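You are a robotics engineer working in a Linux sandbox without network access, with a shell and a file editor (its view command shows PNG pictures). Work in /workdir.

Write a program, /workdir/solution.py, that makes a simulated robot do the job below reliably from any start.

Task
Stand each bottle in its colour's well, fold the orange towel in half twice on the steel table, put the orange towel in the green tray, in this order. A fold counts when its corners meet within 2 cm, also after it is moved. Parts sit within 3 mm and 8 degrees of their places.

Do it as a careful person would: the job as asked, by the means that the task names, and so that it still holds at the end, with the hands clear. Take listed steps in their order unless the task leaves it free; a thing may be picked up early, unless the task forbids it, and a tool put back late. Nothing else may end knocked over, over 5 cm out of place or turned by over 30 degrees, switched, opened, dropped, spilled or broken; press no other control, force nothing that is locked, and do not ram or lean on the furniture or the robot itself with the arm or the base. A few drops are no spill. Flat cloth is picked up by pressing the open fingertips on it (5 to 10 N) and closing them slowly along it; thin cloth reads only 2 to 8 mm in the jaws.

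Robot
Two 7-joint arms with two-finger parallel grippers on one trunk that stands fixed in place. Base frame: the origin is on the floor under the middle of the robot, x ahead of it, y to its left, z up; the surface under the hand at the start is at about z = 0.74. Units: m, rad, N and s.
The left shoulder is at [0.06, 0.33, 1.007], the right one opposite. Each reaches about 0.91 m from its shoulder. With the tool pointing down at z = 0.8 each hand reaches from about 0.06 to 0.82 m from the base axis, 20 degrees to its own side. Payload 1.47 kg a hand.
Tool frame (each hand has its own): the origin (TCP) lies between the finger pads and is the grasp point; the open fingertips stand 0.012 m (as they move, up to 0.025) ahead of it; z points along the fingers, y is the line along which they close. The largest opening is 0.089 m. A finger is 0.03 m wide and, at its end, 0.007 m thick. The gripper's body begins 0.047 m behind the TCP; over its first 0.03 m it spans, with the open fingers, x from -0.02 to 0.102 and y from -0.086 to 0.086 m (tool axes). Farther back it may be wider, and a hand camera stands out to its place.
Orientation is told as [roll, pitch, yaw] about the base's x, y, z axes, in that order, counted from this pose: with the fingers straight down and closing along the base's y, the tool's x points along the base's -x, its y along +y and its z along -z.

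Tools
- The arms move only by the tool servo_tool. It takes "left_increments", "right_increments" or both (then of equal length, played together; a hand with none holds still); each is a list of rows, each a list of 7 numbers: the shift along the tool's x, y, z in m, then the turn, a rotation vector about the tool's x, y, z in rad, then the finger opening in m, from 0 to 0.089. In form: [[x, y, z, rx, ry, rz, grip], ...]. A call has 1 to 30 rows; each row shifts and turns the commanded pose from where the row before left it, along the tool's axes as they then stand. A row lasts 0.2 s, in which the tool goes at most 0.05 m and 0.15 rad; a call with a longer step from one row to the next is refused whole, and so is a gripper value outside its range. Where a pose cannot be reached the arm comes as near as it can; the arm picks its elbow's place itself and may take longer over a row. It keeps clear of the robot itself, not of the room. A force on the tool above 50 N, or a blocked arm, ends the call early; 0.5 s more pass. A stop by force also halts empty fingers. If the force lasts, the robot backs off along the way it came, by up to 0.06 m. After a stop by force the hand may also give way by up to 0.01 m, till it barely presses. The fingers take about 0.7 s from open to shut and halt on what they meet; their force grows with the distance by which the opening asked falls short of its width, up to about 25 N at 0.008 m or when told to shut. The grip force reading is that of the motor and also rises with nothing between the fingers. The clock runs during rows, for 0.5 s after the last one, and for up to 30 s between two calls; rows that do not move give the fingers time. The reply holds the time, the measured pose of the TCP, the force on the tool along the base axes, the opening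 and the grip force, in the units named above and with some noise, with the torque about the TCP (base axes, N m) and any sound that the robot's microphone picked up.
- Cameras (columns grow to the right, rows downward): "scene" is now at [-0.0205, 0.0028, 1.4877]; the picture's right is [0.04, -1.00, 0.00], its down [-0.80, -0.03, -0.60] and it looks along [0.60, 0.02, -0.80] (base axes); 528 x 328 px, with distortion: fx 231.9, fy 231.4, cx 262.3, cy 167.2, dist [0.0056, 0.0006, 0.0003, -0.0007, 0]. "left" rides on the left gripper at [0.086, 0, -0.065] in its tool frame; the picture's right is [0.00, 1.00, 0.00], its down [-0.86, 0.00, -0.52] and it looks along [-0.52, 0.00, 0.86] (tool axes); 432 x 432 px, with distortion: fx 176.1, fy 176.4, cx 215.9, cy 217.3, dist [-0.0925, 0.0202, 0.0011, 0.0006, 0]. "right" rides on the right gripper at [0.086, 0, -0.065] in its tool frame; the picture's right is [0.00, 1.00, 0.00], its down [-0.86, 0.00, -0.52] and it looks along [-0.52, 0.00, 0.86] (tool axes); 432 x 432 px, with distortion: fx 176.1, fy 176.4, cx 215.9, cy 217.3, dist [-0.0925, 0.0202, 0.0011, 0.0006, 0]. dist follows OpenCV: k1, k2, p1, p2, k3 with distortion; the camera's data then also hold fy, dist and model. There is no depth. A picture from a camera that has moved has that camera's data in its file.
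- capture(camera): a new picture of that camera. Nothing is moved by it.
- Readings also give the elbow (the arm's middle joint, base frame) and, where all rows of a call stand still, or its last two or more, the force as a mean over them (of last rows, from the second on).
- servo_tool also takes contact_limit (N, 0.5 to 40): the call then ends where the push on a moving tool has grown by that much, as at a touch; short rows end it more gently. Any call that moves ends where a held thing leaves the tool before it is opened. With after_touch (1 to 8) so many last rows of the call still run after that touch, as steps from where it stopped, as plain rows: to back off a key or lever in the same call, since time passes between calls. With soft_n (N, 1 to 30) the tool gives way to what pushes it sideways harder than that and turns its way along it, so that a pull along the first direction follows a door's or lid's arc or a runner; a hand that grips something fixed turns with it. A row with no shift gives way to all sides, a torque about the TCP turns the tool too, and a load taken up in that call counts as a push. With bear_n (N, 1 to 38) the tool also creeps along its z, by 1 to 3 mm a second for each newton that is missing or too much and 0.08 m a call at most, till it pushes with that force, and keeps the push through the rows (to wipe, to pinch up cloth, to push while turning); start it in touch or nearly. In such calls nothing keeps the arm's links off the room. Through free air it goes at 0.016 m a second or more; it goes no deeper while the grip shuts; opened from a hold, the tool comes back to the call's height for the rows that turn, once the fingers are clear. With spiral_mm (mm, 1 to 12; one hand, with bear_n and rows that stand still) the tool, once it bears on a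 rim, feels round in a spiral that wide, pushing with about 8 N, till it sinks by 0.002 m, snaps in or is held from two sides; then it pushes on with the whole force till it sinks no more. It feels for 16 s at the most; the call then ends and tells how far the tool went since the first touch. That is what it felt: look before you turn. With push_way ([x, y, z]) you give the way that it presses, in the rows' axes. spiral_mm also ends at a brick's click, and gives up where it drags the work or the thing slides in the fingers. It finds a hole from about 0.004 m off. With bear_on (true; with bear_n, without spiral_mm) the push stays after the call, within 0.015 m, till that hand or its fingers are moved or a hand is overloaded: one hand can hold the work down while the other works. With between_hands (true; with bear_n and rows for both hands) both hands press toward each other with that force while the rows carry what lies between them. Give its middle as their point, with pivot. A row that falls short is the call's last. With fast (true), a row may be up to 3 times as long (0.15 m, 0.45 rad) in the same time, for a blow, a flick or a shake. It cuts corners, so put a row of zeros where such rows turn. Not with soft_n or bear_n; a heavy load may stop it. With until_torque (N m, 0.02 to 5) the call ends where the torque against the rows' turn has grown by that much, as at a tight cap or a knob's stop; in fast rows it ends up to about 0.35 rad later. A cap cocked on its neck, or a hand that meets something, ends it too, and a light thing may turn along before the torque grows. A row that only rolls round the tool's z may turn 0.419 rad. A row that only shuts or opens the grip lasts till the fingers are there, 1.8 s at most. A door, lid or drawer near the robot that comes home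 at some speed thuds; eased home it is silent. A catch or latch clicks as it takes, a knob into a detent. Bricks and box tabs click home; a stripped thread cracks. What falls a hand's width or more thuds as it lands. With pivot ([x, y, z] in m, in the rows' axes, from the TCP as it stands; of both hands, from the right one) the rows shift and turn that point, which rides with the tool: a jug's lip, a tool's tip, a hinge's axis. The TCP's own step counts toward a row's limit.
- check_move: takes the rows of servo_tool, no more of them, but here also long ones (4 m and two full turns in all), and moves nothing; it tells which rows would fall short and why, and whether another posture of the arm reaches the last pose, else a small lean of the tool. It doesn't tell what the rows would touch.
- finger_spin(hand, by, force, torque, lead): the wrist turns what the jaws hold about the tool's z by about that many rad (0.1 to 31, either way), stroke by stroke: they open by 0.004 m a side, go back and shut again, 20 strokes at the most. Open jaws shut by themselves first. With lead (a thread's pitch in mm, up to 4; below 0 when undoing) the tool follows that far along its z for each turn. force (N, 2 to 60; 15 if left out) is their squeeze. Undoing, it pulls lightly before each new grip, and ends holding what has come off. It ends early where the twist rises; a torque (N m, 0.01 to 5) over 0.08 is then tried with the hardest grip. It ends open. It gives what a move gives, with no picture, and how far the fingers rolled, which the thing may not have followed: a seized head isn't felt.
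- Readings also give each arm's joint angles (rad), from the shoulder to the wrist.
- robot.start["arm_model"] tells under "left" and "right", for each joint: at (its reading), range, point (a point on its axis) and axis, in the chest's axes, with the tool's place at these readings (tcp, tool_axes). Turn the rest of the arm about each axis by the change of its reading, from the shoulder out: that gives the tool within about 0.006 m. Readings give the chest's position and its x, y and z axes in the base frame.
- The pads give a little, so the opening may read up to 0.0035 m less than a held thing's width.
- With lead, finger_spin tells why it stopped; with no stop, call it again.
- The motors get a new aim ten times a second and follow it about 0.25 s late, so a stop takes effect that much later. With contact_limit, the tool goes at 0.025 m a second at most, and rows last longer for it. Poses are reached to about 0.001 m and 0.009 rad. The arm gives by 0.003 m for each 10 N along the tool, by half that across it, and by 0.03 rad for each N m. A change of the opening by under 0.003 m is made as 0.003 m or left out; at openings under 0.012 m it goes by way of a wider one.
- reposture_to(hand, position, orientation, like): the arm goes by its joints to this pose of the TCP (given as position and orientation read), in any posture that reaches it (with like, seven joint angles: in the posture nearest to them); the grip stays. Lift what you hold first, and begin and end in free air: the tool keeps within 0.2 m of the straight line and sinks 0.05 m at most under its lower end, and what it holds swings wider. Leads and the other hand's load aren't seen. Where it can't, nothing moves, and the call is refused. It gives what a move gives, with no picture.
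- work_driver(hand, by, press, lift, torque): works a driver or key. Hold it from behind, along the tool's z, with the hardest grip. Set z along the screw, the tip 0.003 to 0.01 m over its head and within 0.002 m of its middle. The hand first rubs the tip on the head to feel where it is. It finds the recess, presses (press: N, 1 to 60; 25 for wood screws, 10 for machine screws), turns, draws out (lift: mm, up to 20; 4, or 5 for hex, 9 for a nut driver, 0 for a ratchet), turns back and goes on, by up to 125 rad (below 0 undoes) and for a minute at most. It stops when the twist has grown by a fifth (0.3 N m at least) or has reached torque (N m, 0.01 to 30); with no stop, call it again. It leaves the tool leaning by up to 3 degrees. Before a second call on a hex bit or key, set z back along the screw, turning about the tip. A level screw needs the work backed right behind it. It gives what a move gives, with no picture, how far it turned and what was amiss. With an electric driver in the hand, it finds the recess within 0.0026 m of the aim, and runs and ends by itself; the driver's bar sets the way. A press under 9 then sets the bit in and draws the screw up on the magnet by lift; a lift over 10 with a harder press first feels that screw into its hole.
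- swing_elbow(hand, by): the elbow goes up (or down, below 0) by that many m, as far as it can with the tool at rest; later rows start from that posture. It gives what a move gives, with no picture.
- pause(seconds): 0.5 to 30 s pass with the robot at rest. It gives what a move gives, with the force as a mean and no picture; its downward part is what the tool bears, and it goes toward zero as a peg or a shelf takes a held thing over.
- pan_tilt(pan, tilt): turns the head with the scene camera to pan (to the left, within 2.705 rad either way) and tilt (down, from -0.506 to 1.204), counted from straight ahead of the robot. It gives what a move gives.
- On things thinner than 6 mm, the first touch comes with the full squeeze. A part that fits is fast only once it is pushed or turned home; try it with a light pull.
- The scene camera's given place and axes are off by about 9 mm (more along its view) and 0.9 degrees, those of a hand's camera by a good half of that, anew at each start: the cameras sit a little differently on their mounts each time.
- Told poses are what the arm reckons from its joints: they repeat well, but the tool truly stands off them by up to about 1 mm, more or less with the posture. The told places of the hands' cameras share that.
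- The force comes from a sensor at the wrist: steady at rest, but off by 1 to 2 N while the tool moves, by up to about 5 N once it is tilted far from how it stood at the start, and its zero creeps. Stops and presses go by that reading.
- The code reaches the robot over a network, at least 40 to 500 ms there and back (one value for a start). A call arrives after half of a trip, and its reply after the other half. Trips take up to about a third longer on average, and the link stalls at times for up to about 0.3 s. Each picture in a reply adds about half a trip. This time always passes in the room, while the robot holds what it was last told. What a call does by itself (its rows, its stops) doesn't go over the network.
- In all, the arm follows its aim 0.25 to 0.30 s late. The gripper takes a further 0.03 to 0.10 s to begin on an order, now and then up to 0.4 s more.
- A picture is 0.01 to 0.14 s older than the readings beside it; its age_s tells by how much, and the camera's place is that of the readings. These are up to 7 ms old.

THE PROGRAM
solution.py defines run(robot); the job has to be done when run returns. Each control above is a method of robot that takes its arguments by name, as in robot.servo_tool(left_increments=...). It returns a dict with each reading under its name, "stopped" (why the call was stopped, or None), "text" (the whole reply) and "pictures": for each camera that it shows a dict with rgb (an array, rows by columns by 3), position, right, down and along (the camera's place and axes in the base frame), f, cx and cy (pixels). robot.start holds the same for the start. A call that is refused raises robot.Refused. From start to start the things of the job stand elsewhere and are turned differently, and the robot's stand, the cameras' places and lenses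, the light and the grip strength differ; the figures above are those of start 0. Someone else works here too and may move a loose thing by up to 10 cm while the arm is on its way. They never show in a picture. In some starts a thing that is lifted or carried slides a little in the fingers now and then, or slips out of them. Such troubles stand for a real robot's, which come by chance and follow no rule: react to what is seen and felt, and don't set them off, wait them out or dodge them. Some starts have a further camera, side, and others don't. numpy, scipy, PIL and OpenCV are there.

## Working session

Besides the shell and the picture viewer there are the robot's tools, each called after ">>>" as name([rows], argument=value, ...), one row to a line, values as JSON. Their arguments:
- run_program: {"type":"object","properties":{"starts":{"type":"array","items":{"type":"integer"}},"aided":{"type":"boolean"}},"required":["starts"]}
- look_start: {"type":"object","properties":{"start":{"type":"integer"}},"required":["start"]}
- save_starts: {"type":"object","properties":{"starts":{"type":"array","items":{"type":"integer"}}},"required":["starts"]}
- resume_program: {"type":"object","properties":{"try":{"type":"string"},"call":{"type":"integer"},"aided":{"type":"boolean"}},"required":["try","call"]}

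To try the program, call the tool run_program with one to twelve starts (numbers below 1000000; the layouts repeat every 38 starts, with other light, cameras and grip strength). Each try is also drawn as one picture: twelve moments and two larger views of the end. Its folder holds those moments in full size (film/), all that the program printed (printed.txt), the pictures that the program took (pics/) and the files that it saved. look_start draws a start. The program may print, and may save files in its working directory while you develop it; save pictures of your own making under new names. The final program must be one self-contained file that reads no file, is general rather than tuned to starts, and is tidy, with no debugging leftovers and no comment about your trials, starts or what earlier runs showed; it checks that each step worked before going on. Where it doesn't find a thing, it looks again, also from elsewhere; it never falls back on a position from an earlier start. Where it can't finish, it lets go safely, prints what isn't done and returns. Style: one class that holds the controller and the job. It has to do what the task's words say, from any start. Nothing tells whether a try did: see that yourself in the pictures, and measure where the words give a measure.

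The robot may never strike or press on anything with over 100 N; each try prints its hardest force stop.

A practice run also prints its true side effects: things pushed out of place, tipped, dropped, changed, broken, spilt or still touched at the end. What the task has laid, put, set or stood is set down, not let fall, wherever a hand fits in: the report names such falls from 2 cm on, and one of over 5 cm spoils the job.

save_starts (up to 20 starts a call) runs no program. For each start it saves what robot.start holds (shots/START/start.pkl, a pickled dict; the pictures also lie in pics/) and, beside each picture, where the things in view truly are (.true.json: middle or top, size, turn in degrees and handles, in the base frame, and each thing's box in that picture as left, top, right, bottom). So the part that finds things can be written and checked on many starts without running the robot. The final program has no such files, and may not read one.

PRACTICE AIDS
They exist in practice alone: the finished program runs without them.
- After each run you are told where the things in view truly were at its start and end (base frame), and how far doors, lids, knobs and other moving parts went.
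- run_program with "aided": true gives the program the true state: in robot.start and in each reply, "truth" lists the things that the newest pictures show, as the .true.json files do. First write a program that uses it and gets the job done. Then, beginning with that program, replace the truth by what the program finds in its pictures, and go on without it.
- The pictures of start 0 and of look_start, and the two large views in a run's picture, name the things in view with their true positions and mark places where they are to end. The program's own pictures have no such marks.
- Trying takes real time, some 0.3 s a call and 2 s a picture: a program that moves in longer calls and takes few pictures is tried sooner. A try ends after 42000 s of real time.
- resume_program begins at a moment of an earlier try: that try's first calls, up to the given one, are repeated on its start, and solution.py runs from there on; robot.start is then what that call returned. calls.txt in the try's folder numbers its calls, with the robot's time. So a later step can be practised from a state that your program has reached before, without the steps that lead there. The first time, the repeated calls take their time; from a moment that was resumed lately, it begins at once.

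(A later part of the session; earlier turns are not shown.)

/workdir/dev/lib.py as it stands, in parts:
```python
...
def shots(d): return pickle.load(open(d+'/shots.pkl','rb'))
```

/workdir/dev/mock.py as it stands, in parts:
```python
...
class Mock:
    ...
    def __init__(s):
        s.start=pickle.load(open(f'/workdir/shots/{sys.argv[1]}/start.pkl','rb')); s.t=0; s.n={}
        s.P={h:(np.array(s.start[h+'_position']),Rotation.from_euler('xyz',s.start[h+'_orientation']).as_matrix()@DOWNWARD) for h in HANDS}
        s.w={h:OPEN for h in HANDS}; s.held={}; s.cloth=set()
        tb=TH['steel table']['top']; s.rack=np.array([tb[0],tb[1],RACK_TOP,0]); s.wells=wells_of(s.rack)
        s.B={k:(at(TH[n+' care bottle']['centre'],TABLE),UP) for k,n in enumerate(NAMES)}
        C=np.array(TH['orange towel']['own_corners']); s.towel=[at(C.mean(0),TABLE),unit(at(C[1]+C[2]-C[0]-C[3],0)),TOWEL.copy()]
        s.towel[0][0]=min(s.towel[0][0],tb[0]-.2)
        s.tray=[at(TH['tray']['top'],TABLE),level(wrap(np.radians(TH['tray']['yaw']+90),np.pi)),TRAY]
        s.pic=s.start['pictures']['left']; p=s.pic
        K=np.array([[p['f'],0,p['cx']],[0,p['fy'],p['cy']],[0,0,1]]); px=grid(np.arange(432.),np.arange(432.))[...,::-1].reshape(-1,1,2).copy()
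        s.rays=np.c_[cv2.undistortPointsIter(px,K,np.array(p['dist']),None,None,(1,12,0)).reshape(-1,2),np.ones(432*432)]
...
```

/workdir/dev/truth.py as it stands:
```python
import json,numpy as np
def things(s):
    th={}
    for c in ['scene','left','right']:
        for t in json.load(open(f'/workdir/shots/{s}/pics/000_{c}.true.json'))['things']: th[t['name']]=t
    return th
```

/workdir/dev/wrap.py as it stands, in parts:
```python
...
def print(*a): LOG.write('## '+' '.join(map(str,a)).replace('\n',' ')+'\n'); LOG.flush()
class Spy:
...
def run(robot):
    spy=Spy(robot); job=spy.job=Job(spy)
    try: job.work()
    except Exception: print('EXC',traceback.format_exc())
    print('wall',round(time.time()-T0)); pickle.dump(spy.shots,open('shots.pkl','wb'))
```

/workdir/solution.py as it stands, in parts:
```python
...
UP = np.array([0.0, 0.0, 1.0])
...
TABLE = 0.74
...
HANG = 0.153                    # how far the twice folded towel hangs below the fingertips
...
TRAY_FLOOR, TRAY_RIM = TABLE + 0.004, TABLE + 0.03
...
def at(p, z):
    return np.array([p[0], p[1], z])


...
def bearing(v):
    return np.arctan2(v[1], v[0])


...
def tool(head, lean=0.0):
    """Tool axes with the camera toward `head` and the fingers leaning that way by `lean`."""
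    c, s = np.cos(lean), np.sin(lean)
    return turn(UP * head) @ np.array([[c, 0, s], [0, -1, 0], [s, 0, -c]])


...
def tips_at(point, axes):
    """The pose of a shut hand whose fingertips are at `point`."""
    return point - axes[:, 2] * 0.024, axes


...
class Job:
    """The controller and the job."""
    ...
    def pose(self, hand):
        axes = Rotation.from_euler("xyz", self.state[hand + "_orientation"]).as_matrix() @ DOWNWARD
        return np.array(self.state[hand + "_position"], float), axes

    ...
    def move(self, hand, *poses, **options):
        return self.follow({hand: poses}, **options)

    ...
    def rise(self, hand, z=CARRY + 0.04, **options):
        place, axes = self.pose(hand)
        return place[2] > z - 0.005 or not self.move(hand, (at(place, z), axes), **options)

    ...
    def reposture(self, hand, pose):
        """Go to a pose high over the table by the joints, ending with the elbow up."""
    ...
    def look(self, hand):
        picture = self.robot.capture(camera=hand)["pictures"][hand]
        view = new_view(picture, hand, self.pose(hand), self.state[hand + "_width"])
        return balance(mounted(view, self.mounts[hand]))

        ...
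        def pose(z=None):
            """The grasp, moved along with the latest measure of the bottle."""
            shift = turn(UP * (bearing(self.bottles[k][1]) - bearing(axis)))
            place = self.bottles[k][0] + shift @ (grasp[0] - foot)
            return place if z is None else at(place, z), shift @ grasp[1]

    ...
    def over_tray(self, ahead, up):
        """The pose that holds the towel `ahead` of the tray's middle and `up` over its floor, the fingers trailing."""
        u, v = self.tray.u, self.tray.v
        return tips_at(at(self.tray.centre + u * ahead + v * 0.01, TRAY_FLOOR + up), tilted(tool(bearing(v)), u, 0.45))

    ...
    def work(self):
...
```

```bash
cd /workdir/dev; cat > exp22.py <<'EOF'
RNG=np.random.default_rng()
class Exp(Job):
    def rack_the_bottles(self): self.inset=float(RNG.choice([.066,.072,.078])); print('RES inset',self.inset)
    def corners(self): return np.array([t for t in self.robot.shots[-1][3] if 'towel' in t['name']][0]['own_corners'])
    def release_end(self,hand,point,outward,axes):
        if point[2]>TABLE+.002:
            self.kind=n=int(RNG.integers(3))
            return Job.release_end(self,hand,point,outward,axes,*[(.45,.0214,.03,.045),(.7,.028,.03,.045),(.3,.018,.035,.045)][n])
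        return Job.release_end(self,hand,point,outward,axes)
    def peek(self,tag):
        u,v=self.tray.u,self.tray.v; self.reposture('right',(at(self.tray.centre-u*.06-v*.08,.89),tool(bearing(v),.3)))
        self.look('right'); C=self.corners()
        d=1000*np.linalg.norm(C[:,None]-C[None],axis=2).max(); I=lambda x:(x*1000).round().astype(int).tolist()[:3]
        print('RES',tag,'kind',self.kind,'pic',len(self.robot.shots)-1,'dmax %d'%d,'along',I((C-C[3])@-u),'side',I((C-C[3])@v),'z',I(C[:,2]-C[3,2]))
        return d
    def edge_pinch(self,hand,inner,outward,axes,width,force=8.):
        C=self.corners(); I=lambda x:(x*1000).round().astype(int).tolist()
        r=Job.edge_pinch(self,hand,inner,outward,axes,width,force)
        print('RES pinch D',I((C-inner)@outward),'q',I((C-inner)@axes[:,0]*-1*np.sign(axes[2,2])),'w',self.state[hand+'_width']); return r
    def lifts_whole(self,hand,inner,outward,axes,beyond):
        r=Job.lifts_whole(self,hand,inner,outward,axes,beyond); C=self.corners()
        print('RES   lifted',((C[:,2]-self.pose(hand)[0][2]+.024)*1000).round().astype(int).tolist(),'w',self.state[hand+'_width'],r); return r
    def pats(self):
        u,v=self.tray.u,self.tray.v; axes=tool(bearing(v))
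        for side in (.035,):
            c=at(self.tray.centre-u*.095+v*side,TRAY_FLOOR)
            self.move('right',tips_at(c+UP*.045,axes),width=0.)
            self.move('right',tips_at(c+UP*.0,axes),speed=.004,contact_limit=3)
            self.move('right',tips_at(c+UP*.045,axes),speed=.02)
        self.rise('right')
    def lay_packet(self):
        Job.lay_packet(self)
        for n in range(3):
            d=self.peek('laid')
            if 11<d<35: self.pats(); d=self.peek('patted')
            if d>22 or n==2: break
            C=self.corners(); u,v=self.tray.u,self.tray.v; axes=tool(bearing(v))
            D=float(RNG.choice([.041,.047])); q=float(RNG.choice([.064,.07,.078]))
            inner=at(C[3]+u*D-v*q,TRAY_FLOOR); self.move('right',(at(inner-u*.03,.87),axes),width=D+.014)
            self.edge_pinch('right',inner,-u,axes,D+.014); self.lifts_whole('right',inner,-u,axes,.052)
            self.move('right',tips_at(at(inner+u*.113,TABLE+HANG+.06),axes),speed=.025)
            self.move("right", self.over_tray(0.105, HANG + 0.05), speed=0.02, rest=2)
            path = (0.105, HANG + 0.005), (0.055, HANG - 0.02), (-0.043, 0.045)
            self.move("right", *[self.over_tray(*station) for station in path], speed=0.02)
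            self.release_end("right", at(self.tray.centre - u * 0.063, TRAY_FLOOR), -u, axes)
    def towel_in_tray(self): return True
def run(robot):
    spy=Spy(robot); job=spy.job=Exp(spy)
    try: job.work()
    except Exception: print('EXC',traceback.format_exc())
    print('wall',round(time.time()-T0)); pickle.dump(spy.shots,open('shots.pkl','wb'))
EOF
cd ..; cat src/[a-g]_*.py dev/wrap.py dev/exp22.py > solution.py; cd dev; timeout 250 python3 mock.py 0; grep '##' /tmp/mock/log.txt | cut -c1-200 | tail -22
```

```text
seated [0, 0, 0, 0, 0, 0, 0] t=180
## RES inset 0.066
## towel [0.4654 0.0507 0.74  ] [0.2812 0.4206] 0.988168899263757
## towel [ 0.422  -0.0113  0.74  ] [0.1419 0.4205] 0.9809916028612862
## peek 0.0
## RES   lifted [-80, -80, -80, -80] w 0.007 True
## flip end [0.432 0.178 0.74 ] [0.4293 0.1963 0.74  ]
## towel [0.422  0.0887 0.74  ] [0.142  0.2111] 0.9761216956856222
## packet edge [0.4235 0.192  0.74  ]
## RES pinch D [52, 52, 52, 52] q [67, 67, 67, 67] w 0.007
## peek 0.0
## RES   lifted [-80, -80, -80, -80] w 0.007 True
## tray [ 0.5872 -0.373   0.74  ] (array([ 0.5877, -0.3734,  0.74  ]), array([0.283 , 0.2228]), np.True_)
## RES laid kind 0 pic 23 dmax 0 along [0, 0, 0] side [0, 0, 0] z [0, 0, 0]
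## RES pinch D [41, 41, 41, 41] q [70, 70, 70, 70] w 0.007
## peek 0.0
## RES   lifted [-84, -84, -84, -84] w 0.007 True
## RES laid kind 2 pic 25 dmax 0 along [0, 0, 0] side [0, 0, 0] z [0, 0, 0]
## RES pinch D [47, 47, 47, 47] q [78, 78, 78, 78] w 0.007
## peek 0.0
## RES   lifted [-84, -84, -84, -84] w 0.007 True
## RES laid kind 2 pic 27 dmax 0 along [0, 0, 0] side [0, 0, 0] z [0, 0, 0]
## wall 7
```

>>> run_program(starts=[874,875,876,877,889,897,903,910,911,912,948,949], aided=true)

```text
start 874: the program ran to its end; ended at 281 s after 127 calls; force stops 0; side effects: none; picture: runs/022_start874/film.png
truly, at the start (base frame, m): red care bottle middle [0.562, 0.314, 0.784], turned 152.0 degrees; yellow care bottle middle [0.36, 0.324, 0.779], turned -174.0 degrees; blue care bottle middle [0.494, 0.585, 0.774], turned 47.0 degrees; green care bottle middle [0.548, 0.466, 0.787], turned -67.0 degrees; white care bottle middle [0.452, 0.463, 0.777], turned -168.0 degrees; purple care bottle middle [0.593, 0.402, 0.782], turned -5.0 degrees; pink care bottle middle [0.647, 0.359, 0.772], turned -6.0 degrees; orange towel middle [0.467, 0.053, 0.741], its own corners [[0.318, -0.161, 0.741], [0.599, -0.164, 0.741], [0.609, 0.258, 0.741], [0.329, 0.261, 0.741]], 100% lying open; steel table top [0.69, 0.05, 0.74], turned -90.0 degrees; tray top [0.585, -0.375, 0.744], turned -84.0 degrees; leaflet middle [0.871, -0.07, 0.873], turned -85.0 degrees; green tray middle [0.585, -0.375, 0.755], turned -84.0 degrees
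truly, at the end (base frame, m): red care bottle middle [0.562, 0.314, 0.784], turned 152.0 degrees; yellow care bottle middle [0.36, 0.324, 0.779], turned -174.0 degrees; blue care bottle middle [0.494, 0.585, 0.774], turned 47.0 degrees; green care bottle middle [0.548, 0.466, 0.787], turned -67.0 degrees; white care bottle middle [0.452, 0.463, 0.777], turned -168.0 degrees; purple care bottle middle [0.593, 0.402, 0.782], turned -5.0 degrees; pink care bottle middle [0.647, 0.359, 0.772], turned -6.0 degrees; orange towel middle [0.612, -0.392, 0.756], its own corners [[0.49, -0.319, 0.746], [0.497, -0.325, 0.745], [0.514, -0.33, 0.745], [0.667, -0.351, 0.746]], 26% lying open; steel table top [0.69, 0.05, 0.74], turned -90.0 degrees; tray top [0.586, -0.375, 0.744], turned -84.0 degrees; green tray middle [0.586, -0.375, 0.755], turned -84.0 degrees

start 875: the program ran to its end; ended at 298 s after 152 calls; force stops 0; side effects: none; picture: runs/022_start875/film.png
truly, at the start (base frame, m): red care bottle middle [0.506, 0.213, 0.784], turned -108.0 degrees; yellow care bottle middle [0.39, 0.247, 0.779], turned 179.0 degrees; blue care bottle middle [0.655, 0.364, 0.774], turned 48.0 degrees; green care bottle middle [0.507, 0.336, 0.787], turned -103.0 degrees; white care bottle middle [0.66, 0.244, 0.777], turned 155.0 degrees; purple care bottle middle [0.505, 0.413, 0.782], turned 170.0 degrees; pink care bottle middle [0.487, 0.523, 0.772], turned -61.0 degrees; orange towel middle [0.527, -0.058, 0.742], its own corners [[0.384, -0.275, 0.741], [0.661, -0.269, 0.752], [0.652, 0.148, 0.766], [0.386, 0.146, 0.741]], 97% lying open; steel table top [0.69, -0.05, 0.74], turned -90.0 degrees; tray top [0.636, -0.463, 0.744], turned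 -74.0 degrees
truly, at the end (base frame, m): red care bottle middle [0.506, 0.213, 0.784], turned -108.0 degrees; yellow care bottle middle [0.39, 0.247, 0.779], turned 179.0 degrees; blue care bottle middle [0.655, 0.364, 0.774], turned 48.0 degrees; green care bottle middle [0.507, 0.336, 0.787], turned -103.0 degrees; white care bottle middle [0.66, 0.244, 0.777], turned 155.0 degrees; purple care bottle middle [0.505, 0.413, 0.782], turned 170.0 degrees; pink care bottle middle [0.487, 0.523, 0.772], turned -61.0 degrees; orange towel middle [0.624, -0.474, 0.75], its own corners [[0.505, -0.433, 0.749], [0.508, -0.439, 0.747], [0.511, -0.44, 0.745], [0.521, -0.429, 0.745]], 27% lying open; steel table top [0.69, -0.05, 0.74], turned -90.0 degrees; tray top [0.642, -0.462, 0.744], turned -74.0 degrees; green tray middle [0.642, -0.462, 0.755], turned -74.0 degrees

start 876: the program ran to its end; ended at 294 s after 130 calls; force stops 0; side effects: none; picture: runs/022_start876/film.png
truly, at the start (base frame, m): red care bottle middle [0.516, 0.576, 0.784], turned 109.0 degrees; yellow care bottle middle [0.365, 0.363, 0.779], turned 90.0 degrees; blue care bottle middle [0.608, 0.481, 0.774], turned 83.0 degrees; green care bottle middle [0.581, 0.343, 0.787], turned -121.0 degrees; white care bottle middle [0.385, 0.492, 0.777], turned -106.0 degrees; purple care bottle middle [0.407, 0.311, 0.782], turned -130.0 degrees; pink care bottle middle [0.547, 0.421, 0.772], turned -123.0 degrees; orange towel middle [0.515, 0.014, 0.741], its own corners [[0.369, -0.202, 0.741], [0.648, -0.199, 0.741], [0.654, 0.216, 0.746], [0.375, 0.221, 0.741]], 100% lying open; steel table top [0.69, 0.0, 0.74], turned -90.0 degrees; tray top [0.576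, -0.376, 0.744], turned -68.0 degrees; green tray middle [0.576, -0.376, 0.755], turned -68.0 degrees; leaflet middle [0.899, -0.129, 0.873], turned -80.0 degrees
truly, at the end (base frame, m): red care bottle middle [0.516, 0.576, 0.784], turned 109.0 degrees; yellow care bottle middle [0.365, 0.363, 0.779], turned 90.0 degrees; blue care bottle middle [0.608, 0.481, 0.774], turned 83.0 degrees; green care bottle middle [0.581, 0.343, 0.787], turned -121.0 degrees; white care bottle middle [0.385, 0.492, 0.777], turned -106.0 degrees; purple care bottle middle [0.407, 0.311, 0.782], turned -130.0 degrees; pink care bottle middle [0.547, 0.421, 0.772], turned -123.0 degrees; orange towel middle [0.568, -0.369, 0.749], its own corners [[0.456, -0.335, 0.749], [0.459, -0.331, 0.747], [0.443, -0.346, 0.745], [0.455, -0.335, 0.745]], 27% lying open; steel table top [0.69, 0.0, 0.74], turned -90.0 degrees; tray top [0.576, -0.376, 0.744], turned -68.0 degrees; green tray middle [0.576, -0.376, 0.755], turned -68.0 degrees

start 877: the program ran to its end; ended at 304 s after 147 calls; force stops 0; side effects: none; picture: runs/022_start877/film.png
truly, at the start (base frame, m): red care bottle middle [0.512, 0.424, 0.784], turned -14.0 degrees; yellow care bottle middle [0.681, 0.417, 0.779], turned -127.0 degrees; blue care bottle middle [0.614, 0.488, 0.774], turned 90.0 degrees; green care bottle middle [0.412, 0.203, 0.787], turned -91.0 degrees; white care bottle middle [0.505, 0.518, 0.777], turned -42.0 degrees; purple care bottle middle [0.527, 0.277, 0.782], turned 106.0 degrees; pink care bottle middle [0.378, 0.285, 0.772], turned -103.0 degrees; orange towel middle [0.508, -0.056, 0.741], its own corners [[0.366, -0.274, 0.741], [0.646, -0.268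, 0.741], [0.645, 0.152, 0.741], [0.365, 0.148, 0.741]], 100% lying open; steel table top [0.69, -0.05, 0.74], turned -90.0 degrees; tray top [0.596, -0.48, 0.744], turned -111.0 degrees
truly, at the end (base frame, m): red care bottle middle [0.512, 0.424, 0.784], turned -14.0 degrees; yellow care bottle middle [0.681, 0.417, 0.779], turned -127.0 degrees; blue care bottle middle [0.614, 0.488, 0.774], turned 90.0 degrees; green care bottle middle [0.412, 0.203, 0.787], turned -91.0 degrees; white care bottle middle [0.505, 0.518, 0.777], turned -42.0 degrees; purple care bottle middle [0.527, 0.277, 0.782], turned 106.0 degrees; pink care bottle middle [0.378, 0.285, 0.772], turned -103.0 degrees; orange towel middle [0.589, -0.477, 0.749], its own corners [[0.53, -0.37, 0.75], [0.531, -0.373, 0.747], [0.526, -0.377, 0.747], [0.53, -0.381, 0.745]], 27% lying open; steel table top [0.69, -0.05, 0.74], turned -90.0 degrees; tray top [0.596, -0.48, 0.744], turned -111.0 degrees; green tray middle [0.596, -0.48, 0.755], turned -111.0 degrees

start 889: the program ran to its end; ended at 275 s after 149 calls; force stops 0; side effects: none; picture: runs/022_start889/film.png
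truly, at the start (base frame, m): red care bottle middle [0.552, 0.301, 0.784], turned -72.0 degrees; yellow care bottle middle [0.465, 0.351, 0.779], turned 56.0 degrees; blue care bottle middle [0.465, 0.542, 0.774], turned -33.0 degrees; green care bottle middle [0.581, 0.246, 0.787], turned -89.0 degrees; white care bottle middle [0.643, 0.2, 0.777], turned 64.0 degrees; purple care bottle middle [0.361, 0.408, 0.782], turned -101.0 degrees; pink care bottle middle [0.445, 0.203, 0.772], turned 89.0 degrees; orange towel middle [0.514, -0.056, 0.741], its own corners [[0.367, -0.27, 0.741], [0.647, -0.271, 0.741], [0.652, 0.149, 0.753], [0.375, 0.152, 0.741]], 100% lying open; steel table top [0.69, -0.05, 0.74], turned -90.0 degrees; tray top [0.608, -0.464, 0.744], turned -76.0 degrees; leaflet middle [0.818, 0.057, 0.873], turned -88.0 degrees
truly, at the end (base frame, m): red care bottle middle [0.552, 0.301, 0.784], turned -72.0 degrees; yellow care bottle middle [0.465, 0.351, 0.779], turned 56.0 degrees; blue care bottle middle [0.465, 0.542, 0.774], turned -33.0 degrees; green care bottle middle [0.581, 0.246, 0.787], turned -89.0 degrees; white care bottle middle [0.643, 0.2, 0.777], turned 64.0 degrees; purple care bottle middle [0.361, 0.408, 0.782], turned -101.0 degrees; pink care bottle middle [0.445, 0.203, 0.772], turned 89.0 degrees; orange towel middle [0.605, -0.464, 0.748], its own corners [[0.488, -0.427, 0.749], [0.49, -0.428, 0.748], [0.492, -0.429, 0.746], [0.498, -0.418, 0.745]], 28% lying open; steel table top [0.69, -0.05, 0.74], turned -90.0 degrees; tray top [0.609, -0.464, 0.744], turned -76.0 degrees; green tray middle [0.609, -0.464, 0.755], turned -76.0 degrees

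start 897: the program ran to its end; ended at 271 s after 141 calls; force stops 0; side effects: none; picture: runs/022_start897/film.png
truly, at the start (base frame, m): red care bottle middle [0.412, 0.293, 0.784], turned 102.0 degrees; yellow care bottle middle [0.37, 0.234, 0.779], turned -77.0 degrees; blue care bottle middle [0.543, 0.306, 0.774], turned -85.0 degrees; green care bottle middle [0.575, 0.234, 0.787], turned -86.0 degrees; white care bottle middle [0.647, 0.231, 0.777], turned 102.0 degrees; purple care bottle middle [0.658, 0.178, 0.782], turned 89.0 degrees; pink care bottle middle [0.499, 0.465, 0.772], turned -121.0 degrees; orange towel middle [0.502, -0.09, 0.741], its own corners [[0.346, -0.299, 0.741], [0.626, -0.311, 0.741], [0.651, 0.11, 0.741], [0.371, 0.123, 0.741]], 100% lying open; steel table top [0.69, -0.1, 0.74], turned -90.0 degrees; tray top [0.551, -0.477, 0.744], turned -111.0 degrees
truly, at the end (base frame, m): red care bottle middle [0.412, 0.293, 0.784], turned 102.0 degrees; yellow care bottle middle [0.37, 0.234, 0.779], turned -77.0 degrees; blue care bottle middle [0.543, 0.306, 0.774], turned -85.0 degrees; green care bottle middle [0.575, 0.234, 0.787], turned -86.0 degrees; white care bottle middle [0.647, 0.231, 0.777], turned 102.0 degrees; purple care bottle middle [0.658, 0.178, 0.782], turned 89.0 degrees; pink care bottle middle [0.499, 0.465, 0.772], turned -121.0 degrees; orange towel middle [0.555, -0.458, 0.748], its own corners [[0.484, -0.358, 0.75], [0.485, -0.358, 0.747], [0.48, -0.368, 0.745], [0.488, -0.364, 0.745]], 27% lying open; steel table top [0.69, -0.1, 0.74], turned -90.0 degrees; tray top [0.551, -0.477, 0.744], turned -111.0 degrees; green tray middle [0.551, -0.477, 0.755], turned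 -111.0 degrees

start 903: the program ran to its end; ended at 222 s after 109 calls; force stops 0; side effects: none; picture: runs/022_start903/film.png
truly, at the start (base frame, m): red care bottle middle [0.475, 0.532, 0.784], turned 165.0 degrees; yellow care bottle middle [0.738, 0.503, 0.779], turned 30.0 degrees; blue care bottle middle [0.748, 0.315, 0.774], turned -22.0 degrees; green care bottle middle [0.584, 0.364, 0.787], turned -121.0 degrees; white care bottle middle [0.534, 0.321, 0.777], turned 80.0 degrees; purple care bottle middle [0.679, 0.477, 0.782], turned 134.0 degrees; pink care bottle middle [0.667, 0.422, 0.772], turned -9.0 degrees; orange towel middle [0.608, 0.049, 0.741], its own corners [[0.467, -0.169, 0.741], [0.747, -0.163, 0.741], [0.745, 0.257, 0.741], [0.465, 0.253, 0.741]], 100% lying open; steel table top [0.79, 0.05, 0.74], turned -90.0 degrees; tray top [0.718, -0.352, 0.744], turned -74.0 degrees
truly, at the end (base frame, m): red care bottle middle [0.475, 0.532, 0.784], turned 165.0 degrees; yellow care bottle middle [0.738, 0.503, 0.779], turned 30.0 degrees; blue care bottle middle [0.748, 0.315, 0.774], turned -22.0 degrees; green care bottle middle [0.584, 0.364, 0.787], turned -121.0 degrees; white care bottle middle [0.534, 0.321, 0.777], turned 80.0 degrees; purple care bottle middle [0.679, 0.477, 0.782], turned 134.0 degrees; pink care bottle middle [0.667, 0.422, 0.772], turned -9.0 degrees; orange towel middle [0.711, -0.345, 0.749], its own corners [[0.599, -0.306, 0.75], [0.597, -0.304, 0.746], [0.595, -0.315, 0.745], [0.604, -0.326, 0.745]], 27% lying open; steel table top [0.79, 0.05, 0.74], turned -90.0 degrees; tray top [0.718, -0.352, 0.744], turned -74.0 degrees

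start 910: the program ran to its end; ended at 183 s after 100 calls; force stops 0; side effects: none; picture: runs/022_start910/film.png
truly, at the start (base frame, m): red care bottle middle [0.411, 0.267, 0.784], turned -88.0 degrees; yellow care bottle middle [0.621, 0.351, 0.779], turned 148.0 degrees; blue care bottle middle [0.441, 0.522, 0.774], turned 21.0 degrees; green care bottle middle [0.546, 0.337, 0.787], turned -125.0 degrees; white care bottle middle [0.703, 0.375, 0.777], turned -177.0 degrees; purple care bottle middle [0.587, 0.259, 0.782], turned -98.0 degrees; pink care bottle middle [0.68, 0.301, 0.772], turned -65.0 degrees; orange towel middle [0.521, -0.06, 0.741], its own corners [[0.375, -0.276, 0.741], [0.655, -0.276, 0.741], [0.66, 0.147, 0.741], [0.38, 0.147, 0.741]], 100% lying open; steel table top [0.74, -0.05, 0.74], turned -90.0 degrees; tray top [0.561, -0.416, 0.744], turned -82.0 degrees; green tray middle [0.561, -0.416, 0.755], turned -82.0 degrees
truly, at the end (base frame, m): red care bottle middle [0.411, 0.267, 0.784], turned -88.0 degrees; yellow care bottle middle [0.621, 0.351, 0.779], turned 148.0 degrees; blue care bottle middle [0.441, 0.522, 0.774], turned 21.0 degrees; green care bottle middle [0.546, 0.337, 0.787], turned -125.0 degrees; white care bottle middle [0.703, 0.375, 0.777], turned -177.0 degrees; purple care bottle middle [0.587, 0.259, 0.782], turned -98.0 degrees; pink care bottle middle [0.68, 0.301, 0.772], turned -65.0 degrees; orange towel middle [0.559, -0.404, 0.75], its own corners [[0.449, -0.362, 0.749], [0.447, -0.363, 0.745], [0.445, -0.372, 0.745], [0.457, -0.39, 0.745]], 27% lying open; steel table top [0.74, -0.05, 0.74], turned -90.0 degrees; tray top [0.561, -0.416, 0.744],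 turned -82.0 degrees; green tray middle [0.561, -0.416, 0.755], turned -82.0 degrees

start 911: the program ran to its end; ended at 300 s after 147 calls; force stops 0; side effects: none; picture: runs/022_start911/film.png
truly, at the start (base frame, m): red care bottle middle [0.381, 0.258, 0.784], turned -137.0 degrees; yellow care bottle middle [0.709, 0.294, 0.779], turned 113.0 degrees; blue care bottle middle [0.362, 0.386, 0.774], turned -8.0 degrees; green care bottle middle [0.568, 0.355, 0.787], turned -85.0 degrees; white care bottle middle [0.505, 0.244, 0.777], turned -11.0 degrees; purple care bottle middle [0.431, 0.384, 0.782], turned -92.0 degrees; pink care bottle middle [0.626, 0.334, 0.772], turned -13.0 degrees; orange towel middle [0.505, -0.056, 0.741], its own corners [[0.354, -0.269, 0.741], [0.634, -0.275, 0.741], [0.649, 0.147, 0.741], [0.369, 0.154, 0.741]], 100% lying open; steel table top [0.69, -0.05, 0.74], turned -90.0 degrees; tray top [0.587, -0.469, 0.744], turned -102.0 degrees; leaflet middle [0.822, -0.056, 0.873], turned -90.0 degrees
truly, at the end (base frame, m): red care bottle middle [0.381, 0.258, 0.784], turned -137.0 degrees; yellow care bottle middle [0.709, 0.294, 0.779], turned 113.0 degrees; blue care bottle middle [0.362, 0.386, 0.774], turned -8.0 degrees; green care bottle middle [0.568, 0.355, 0.787], turned -85.0 degrees; white care bottle middle [0.505, 0.244, 0.777], turned -11.0 degrees; purple care bottle middle [0.431, 0.384, 0.782], turned -92.0 degrees; pink care bottle middle [0.626, 0.334, 0.772], turned -13.0 degrees; orange towel middle [0.576, -0.475, 0.748], its own corners [[0.489, -0.387, 0.75], [0.49, -0.387, 0.748], [0.492, -0.395, 0.746], [0.502, -0.386, 0.745]], 27% lying open; steel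 table top [0.69, -0.05, 0.74], turned -90.0 degrees; tray top [0.587, -0.469, 0.744], turned -102.0 degrees; green tray middle [0.587, -0.469, 0.755], turned -102.0 degrees

start 912: the program ran to its end; ended at 206 s after 110 calls; force stops 0; side effects: none; picture: runs/022_start912/film.png
truly, at the start (base frame, m): red care bottle middle [0.562, 0.313, 0.784], turned 152.0 degrees; yellow care bottle middle [0.361, 0.324, 0.779], turned -174.0 degrees; blue care bottle middle [0.494, 0.585, 0.774], turned 47.0 degrees; green care bottle middle [0.548, 0.466, 0.787], turned -67.0 degrees; white care bottle middle [0.453, 0.463, 0.777], turned -168.0 degrees; purple care bottle middle [0.593, 0.402, 0.782], turned -5.0 degrees; pink care bottle middle [0.647, 0.359, 0.772], turned -6.0 degrees; orange towel middle [0.467, 0.053, 0.741], its own corners [[0.318, -0.161, 0.741], [0.598, -0.164, 0.741], [0.609, 0.258, 0.741], [0.329, 0.261, 0.741]], 100% lying open; steel table top [0.69, 0.05, 0.74], turned -90.0 degrees; tray top [0.585, -0.375, 0.744], turned -84.0 degrees; green tray middle [0.585, -0.375, 0.755], turned -84.0 degrees; leaflet middle [0.871, -0.071, 0.873], turned -85.0 degrees
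truly, at the end (base frame, m): red care bottle middle [0.562, 0.313, 0.784], turned 152.0 degrees; yellow care bottle middle [0.361, 0.324, 0.779], turned -174.0 degrees; blue care bottle middle [0.494, 0.585, 0.774], turned 47.0 degrees; green care bottle middle [0.548, 0.466, 0.787], turned -67.0 degrees; white care bottle middle [0.453, 0.463, 0.777], turned -168.0 degrees; purple care bottle middle [0.593, 0.402, 0.782], turned -5.0 degrees; pink care bottle middle [0.647, 0.359, 0.772], turned -6.0 degrees; orange towel middle [0.596, -0.384, 0.753], its own corners [[0.486, -0.308, 0.749], [0.491, -0.308, 0.746], [0.486, -0.317, 0.745], [0.657, -0.464, 0.745]], 26% lying open; steel table top [0.69, 0.05, 0.74], turned -90.0 degrees; tray top [0.585, -0.375, 0.744], turned -84.0 degrees; green tray middle [0.585, -0.375, 0.755], turned -84.0 degrees

start 948: the program ran to its end; ended at 264 s after 145 calls; force stops 0; side effects: none; picture: runs/022_start948/film.png
truly, at the start (base frame, m): red care bottle middle [0.411, 0.267, 0.784], turned -88.0 degrees; yellow care bottle middle [0.621, 0.351, 0.779], turned 148.0 degrees; blue care bottle middle [0.441, 0.522, 0.774], turned 21.0 degrees; green care bottle middle [0.546, 0.337, 0.787], turned -125.0 degrees; white care bottle middle [0.703, 0.375, 0.777], turned -177.0 degrees; purple care bottle middle [0.587, 0.259, 0.782], turned -98.0 degrees; pink care bottle middle [0.68, 0.301, 0.772], turned -65.0 degrees; orange towel middle [0.521, -0.06, 0.741], its own corners [[0.375, -0.276, 0.741], [0.655, -0.276, 0.741], [0.66, 0.147, 0.741], [0.38, 0.147, 0.741]], 100% lying open; steel table top [0.74, -0.05, 0.74], turned -90.0 degrees; tray top [0.561, -0.416, 0.744],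 turned -82.0 degrees
truly, at the end (base frame, m): red care bottle middle [0.411, 0.267, 0.784], turned -88.0 degrees; yellow care bottle middle [0.621, 0.351, 0.779], turned 148.0 degrees; blue care bottle middle [0.441, 0.522, 0.774], turned 21.0 degrees; green care bottle middle [0.546, 0.337, 0.787], turned -125.0 degrees; white care bottle middle [0.703, 0.375, 0.777], turned -177.0 degrees; purple care bottle middle [0.587, 0.259, 0.782], turned -98.0 degrees; pink care bottle middle [0.68, 0.301, 0.772], turned -65.0 degrees; orange towel middle [0.558, -0.397, 0.749], its own corners [[0.446, -0.342, 0.75], [0.449, -0.343, 0.748], [0.448, -0.353, 0.746], [0.454, -0.35, 0.745]], 27% lying open; steel table top [0.74, -0.05, 0.74], turned -90.0 degrees; tray top [0.562, -0.416, 0.744], turned -82.0 degrees; green tray middle [0.562, -0.416, 0.755], turned -82.0 degrees

start 949: the program ran to its end; ended at 254 s after 138 calls; force stops 0; side effects: none; picture: runs/022_start949/film.png
truly, at the start (base frame, m): red care bottle middle [0.381, 0.258, 0.784], turned -137.0 degrees; yellow care bottle middle [0.709, 0.294, 0.779], turned 113.0 degrees; blue care bottle middle [0.362, 0.386, 0.774], turned -8.0 degrees; green care bottle middle [0.568, 0.355, 0.787], turned -85.0 degrees; white care bottle middle [0.505, 0.244, 0.777], turned -11.0 degrees; purple care bottle middle [0.431, 0.384, 0.782], turned -92.0 degrees; pink care bottle middle [0.626, 0.334, 0.772], turned -13.0 degrees; orange towel middle [0.505, -0.056, 0.741], its own corners [[0.354, -0.269, 0.741], [0.634, -0.275, 0.741], [0.649, 0.147, 0.741], [0.369, 0.154, 0.741]], 100% lying open; steel table top [0.69, -0.05, 0.74], turned -90.0 degrees; tray top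 [0.587, -0.469, 0.744], turned -102.0 degrees
truly, at the end (base frame, m): red care bottle middle [0.381, 0.258, 0.784], turned -137.0 degrees; yellow care bottle middle [0.709, 0.294, 0.779], turned 113.0 degrees; blue care bottle middle [0.362, 0.386, 0.774], turned -8.0 degrees; green care bottle middle [0.568, 0.355, 0.787], turned -85.0 degrees; white care bottle middle [0.505, 0.244, 0.777], turned -11.0 degrees; purple care bottle middle [0.431, 0.384, 0.782], turned -92.0 degrees; pink care bottle middle [0.626, 0.334, 0.772], turned -13.0 degrees; orange towel middle [0.576, -0.462, 0.749], its own corners [[0.487, -0.375, 0.75], [0.489, -0.375, 0.748], [0.492, -0.382, 0.746], [0.504, -0.376, 0.745]], 26% lying open; steel table top [0.69, -0.05, 0.74], turned -90.0 degrees; tray top [0.588, -0.47, 0.744], turned -102.0 degrees; green tray middle [0.588, -0.47, 0.755], turned -102.0 degrees
```

```bash
cd /workdir; for d in runs/022_*; do echo $d; grep -E '## (RES|Stopped|EXC|wall)' $d/log.txt | cut -c4-170 | sed 's/RES //; s/, /,/g' | awk 'NR!=2' ; done
```

```text
runs/022_start874
inset 0.078
pinch D [44,46,53,47] q [73,77,76,75] w 0.0082
  lifted [34,33,14,8] w 0.0071 True
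laid kind 1 pic 23 dmax 10 along [6,5,6] side [2,3,0] z [8,5,1]
pinch D [53,52,53,47] q [80,81,78,78] w 0.0082
  lifted [18,27,14,5] w 0.0075 False
laid kind 0 pic 25 dmax 10 along [8,7,6] side [-1,1,-3] z [6,3,0]
pinch D [55,54,53,47] q [63,65,61,64] w 0.0136
  lifted [18,3,-3,-75] w 0.0129 False
laid kind 2 pic 27 dmax 179 along [173,167,150] side [49,42,35] z [0,-1,-1]
wall 2428
runs/022_start875
inset 0.078
pinch D [39,42,49,43] q [70,74,74,75] w 0.0083
  lifted [20,23,15,7] w 0.008 True
laid kind 2 pic 24 dmax 14 along [1,2,5] side [5,6,-1] z [13,5,2]
patted kind 2 pic 25 dmax 11 along [0,2,5] side [6,6,0] z [9,2,2]
pinch D [47,49,52,47] q [70,70,64,64] w 0.0068
  lifted [25,17,1,-9] w 0.0065 False
laid kind 0 pic 27 dmax 15 along [8,4,8] side [6,4,-2] z [12,4,0]
patted kind 0 pic 28 dmax 11 along [8,3,8] side [5,5,-1] z [6,2,1]
pinch D [49,44,49,41] q [69,69,63,64] w 0.0048
  lifted [38,35,10,6] w 0.0048 True
laid kind 0 pic 30 dmax 18 along [18,16,13] side [0,-7,-9] z [4,1,0]
patted kind 0 pic 31 dmax 16 along [16,15,13] side [1,-6,-8] z [4,2,0]
wall 2638
runs/022_start876
inset 0.078
pinch D [38,42,51,46] q [72,78,77,77] w 0.0068
  lifted [24,28,14,10] w 0.0068 True
laid kind 2 pic 24 dmax 24 along [-6,-3,8] side [3,5,-4] z [19,7,0]
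patted kind 2 pic 25 dmax 14 along [-3,-3,9] side [3,5,-3] z [5,3,0]
pinch D [38,38,50,41] q [81,83,75,78] w 0.0068
  lifted [23,25,5,0] w 0.0065 False
laid kind 2 pic 27 dmax 22 along [-1,-5,15] side [0,2,-6] z [4,2,0]
patted kind 2 pic 28 dmax 22 along [-1,-5,15] side [0,2,-6] z [4,2,0]
wall 2511
runs/022_start877
inset 0.066
pinch D [40,44,52,46] q [59,65,63,64] w 0.0096
  lifted [33,33,11,3] w 0.0075 True
laid kind 0 pic 23 dmax 15 along [-3,-3,5] side [6,7,0] z [13,10,1]
patted kind 0 pic 24 dmax 9 along [-2,-2,5] side [3,5,-1] z [5,4,2]
pinch D [45,45,52,47] q [67,69,63,64] w 0.0073
  lifted [28,33,15,0] w 0.0068 True
laid kind 0 pic 26 dmax 17 along [1,2,6] side [6,5,-3] z [14,10,0]
patted kind 0 pic 27 dmax 8 along [1,0,6] side [5,4,0] z [5,3,1]
pinch D [48,47,53,47] q [75,74,70,70] w 0.0073
  lifted [29,30,16,-7] w 0.0068 True
laid kind 1 pic 29 dmax 13 along [5,3,6] side [5,3,-3] z [10,7,0]
patted kind 1 pic 30 dmax 12 along [4,2,5] side [10,8,2] z [5,2,2]
wall 2628
runs/022_start889
inset 0.066
pinch D [41,43,53,47] q [60,66,65,65] w 0.0076
  lifted [33,34,9,2] w 0.0071 True
laid kind 1 pic 24 dmax 17 along [0,1,6] side [2,3,-2] z [17,13,1]
patted kind 1 pic 25 dmax 5 along [2,1,5] side [1,3,0] z [5,4,2]
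pinch D [43,42,46,41] q [79,81,78,78] w 0.0076
  lifted [39,35,17,2] w 0.0076 True
laid kind 0 pic 27 dmax 10 along [8,7,7] side [-1,-1,-3] z [6,3,0]
pinch D [55,54,54,47] q [63,63,61,64] w 0.0148
  lifted [34,25,18,-3] w 0.0144 False
laid kind 1 pic 29 dmax 13 along [11,9,8] side [-7,-8,-9] z [4,3,1]
patted kind 1 pic 30 dmax 14 along [12,10,9] side [-6,-8,-9] z [4,3,1]
wall 2503
runs/022_start897
inset 0.072
pinch D [41,45,51,45] q [68,73,70,70] w 0.0076
  lifted [33,34,20,13] w 0.0072 True
laid kind 1 pic 24 dmax 10 along [3,3,5] side [6,8,-1] z [8,4,2]
pinch D [44,44,46,41] q [84,86,77,78] w 0.0084
  lifted [27,28,17,5] w 0.008 False
laid kind 1 pic 26 dmax 14 along [6,5,6] side [6,7,-3] z [10,3,0]
patted kind 1 pic 27 dmax 10 along [6,5,7] side [6,7,-3] z [6,3,0]
pinch D [53,52,54,47] q [84,85,75,78] w 0.008
  lifted [20,36,20,2] w 0.0076 False
laid kind 2 pic 29 dmax 11 along [7,5,7] side [4,5,-7] z [5,2,0]
patted kind 2 pic 30 dmax 11 along [6,5,6] side [4,5,-7] z [5,2,0]
wall 2364
runs/022_start903
inset 0.078
pinch D [41,47,51,44] q [70,76,78,75] w 0.0108
  lifted [27,34,14,7] w 0.0084 True
laid kind 2 pic 24 dmax 21 along [-1,1,6] side [12,15,4] z [18,8,4]
patted kind 2 pic 25 dmax 23 along [-1,1,6] side [21,23,13] z [5,1,0]
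wall 1519
runs/022_start910
inset 0.072
pinch D [40,46,50,44] q [65,70,68,66] w 0.0051
  lifted [38,46,32,14] w 0.0051 True
laid kind 0 pic 23 dmax 33 along [8,12,14] side [23,23,15] z [23,14,3]
patted kind 0 pic 24 dmax 29 along [4,6,9] side [29,28,20] z [4,0,0]
wall 1402
runs/022_start911
inset 0.066
pinch D [42,46,53,47] q [60,65,62,61] w 0.008
  lifted [38,37,13,-1] w 0.0076 True
laid kind 2 pic 23 dmax 15 along [6,6,5] side [2,4,-1] z [14,7,0]
patted kind 2 pic 24 dmax 9 along [7,7,6] side [4,7,2] z [5,3,2]
pinch D [48,48,47,41] q [74,77,72,70] w 0.008
  lifted [28,26,19,-10] w 0.0076 False
laid kind 2 pic 26 dmax 15 along [10,8,10] side [-5,-3,-12] z [3,1,1]
patted kind 2 pic 27 dmax 16 along [10,8,11] side [-5,-3,-12] z [3,2,1]
pinch D [51,49,52,41] q [59,61,52,64] w 0.0128
  lifted [40,21,13,4] w 0.0076 True
laid kind 0 pic 29 dmax 13 along [13,11,8] side [-4,-4,-11] z [3,1,0]
patted kind 0 pic 30 dmax 13 along [13,12,8] side [-4,-3,-11] z [5,3,1]
wall 2533
runs/022_start912
inset 0.072
pinch D [41,46,52,46] q [65,70,69,69] w 0.0077
  lifted [27,29,16,7] w 0.0077 True
laid kind 0 pic 23 dmax 9 along [6,5,5] side [4,6,1] z [6,4,2]
pinch D [53,52,52,47] q [74,76,71,70] w 0.0149
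  lifted [31,19,13,-71] w 0.0149 False
laid kind 2 pic 25 dmax 231 along [155,150,156] side [172,171,163] z [4,1,0]
wall 1670
runs/022_start948
inset 0.072
pinch D [41,46,53,47] q [64,71,70,68] w 0.0104
  lifted [31,30,17,6] w 0.008 True
laid kind 0 pic 23 dmax 11 along [-1,-1,4] side [10,11,3] z [6,4,2]
patted kind 0 pic 24 dmax 10 along [0,1,5] side [10,10,3] z [4,2,2]
pinch D [41,42,46,41] q [74,74,67,64] w 0.008
  lifted [29,34,19,10] w 0.0076 True
laid kind 2 pic 26 dmax 17 along [3,4,4] side [12,10,2] z [13,10,1]
patted kind 2 pic 27 dmax 11 along [5,4,5] side [10,9,2] z [4,3,2]
pinch D [46,45,46,41] q [88,87,80,78] w 0.0084
  lifted [36,20,13,3] w 0.0084 False
laid kind 1 pic 29 dmax 13 along [7,4,6] side [9,8,-2] z [7,3,1]
patted kind 1 pic 30 dmax 12 along [7,4,6] side [9,8,-2] z [5,3,1]
wall 2453
runs/022_start949
inset 0.078
pinch D [42,45,50,43] q [71,75,73,73] w 0.0082
  lifted [38,32,13,7] w 0.007 True
laid kind 0 pic 23 dmax 10 along [5,4,6] side [3,5,-1] z [9,5,1]
pinch D [52,51,53,47] q [81,83,77,78] w 0.0117
  lifted [32,24,14,-9] w 0.007 False
laid kind 0 pic 25 dmax 11 along [8,9,9] side [1,0,-7] z [5,3,1]
patted kind 0 pic 26 dmax 12 along [9,9,10] side [1,0,-7] z [5,3,1]
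pinch D [56,56,57,47] q [71,70,63,70] w 0.0082
  lifted [20,18,10,2] w 0.0074 True
laid kind 1 pic 28 dmax 17 along [16,14,9] side [-5,-4,-9] z [2,0,0]
patted kind 1 pic 29 dmax 17 along [17,15,10] side [-3,-2,-8] z [5,3,1]
wall 2348
```

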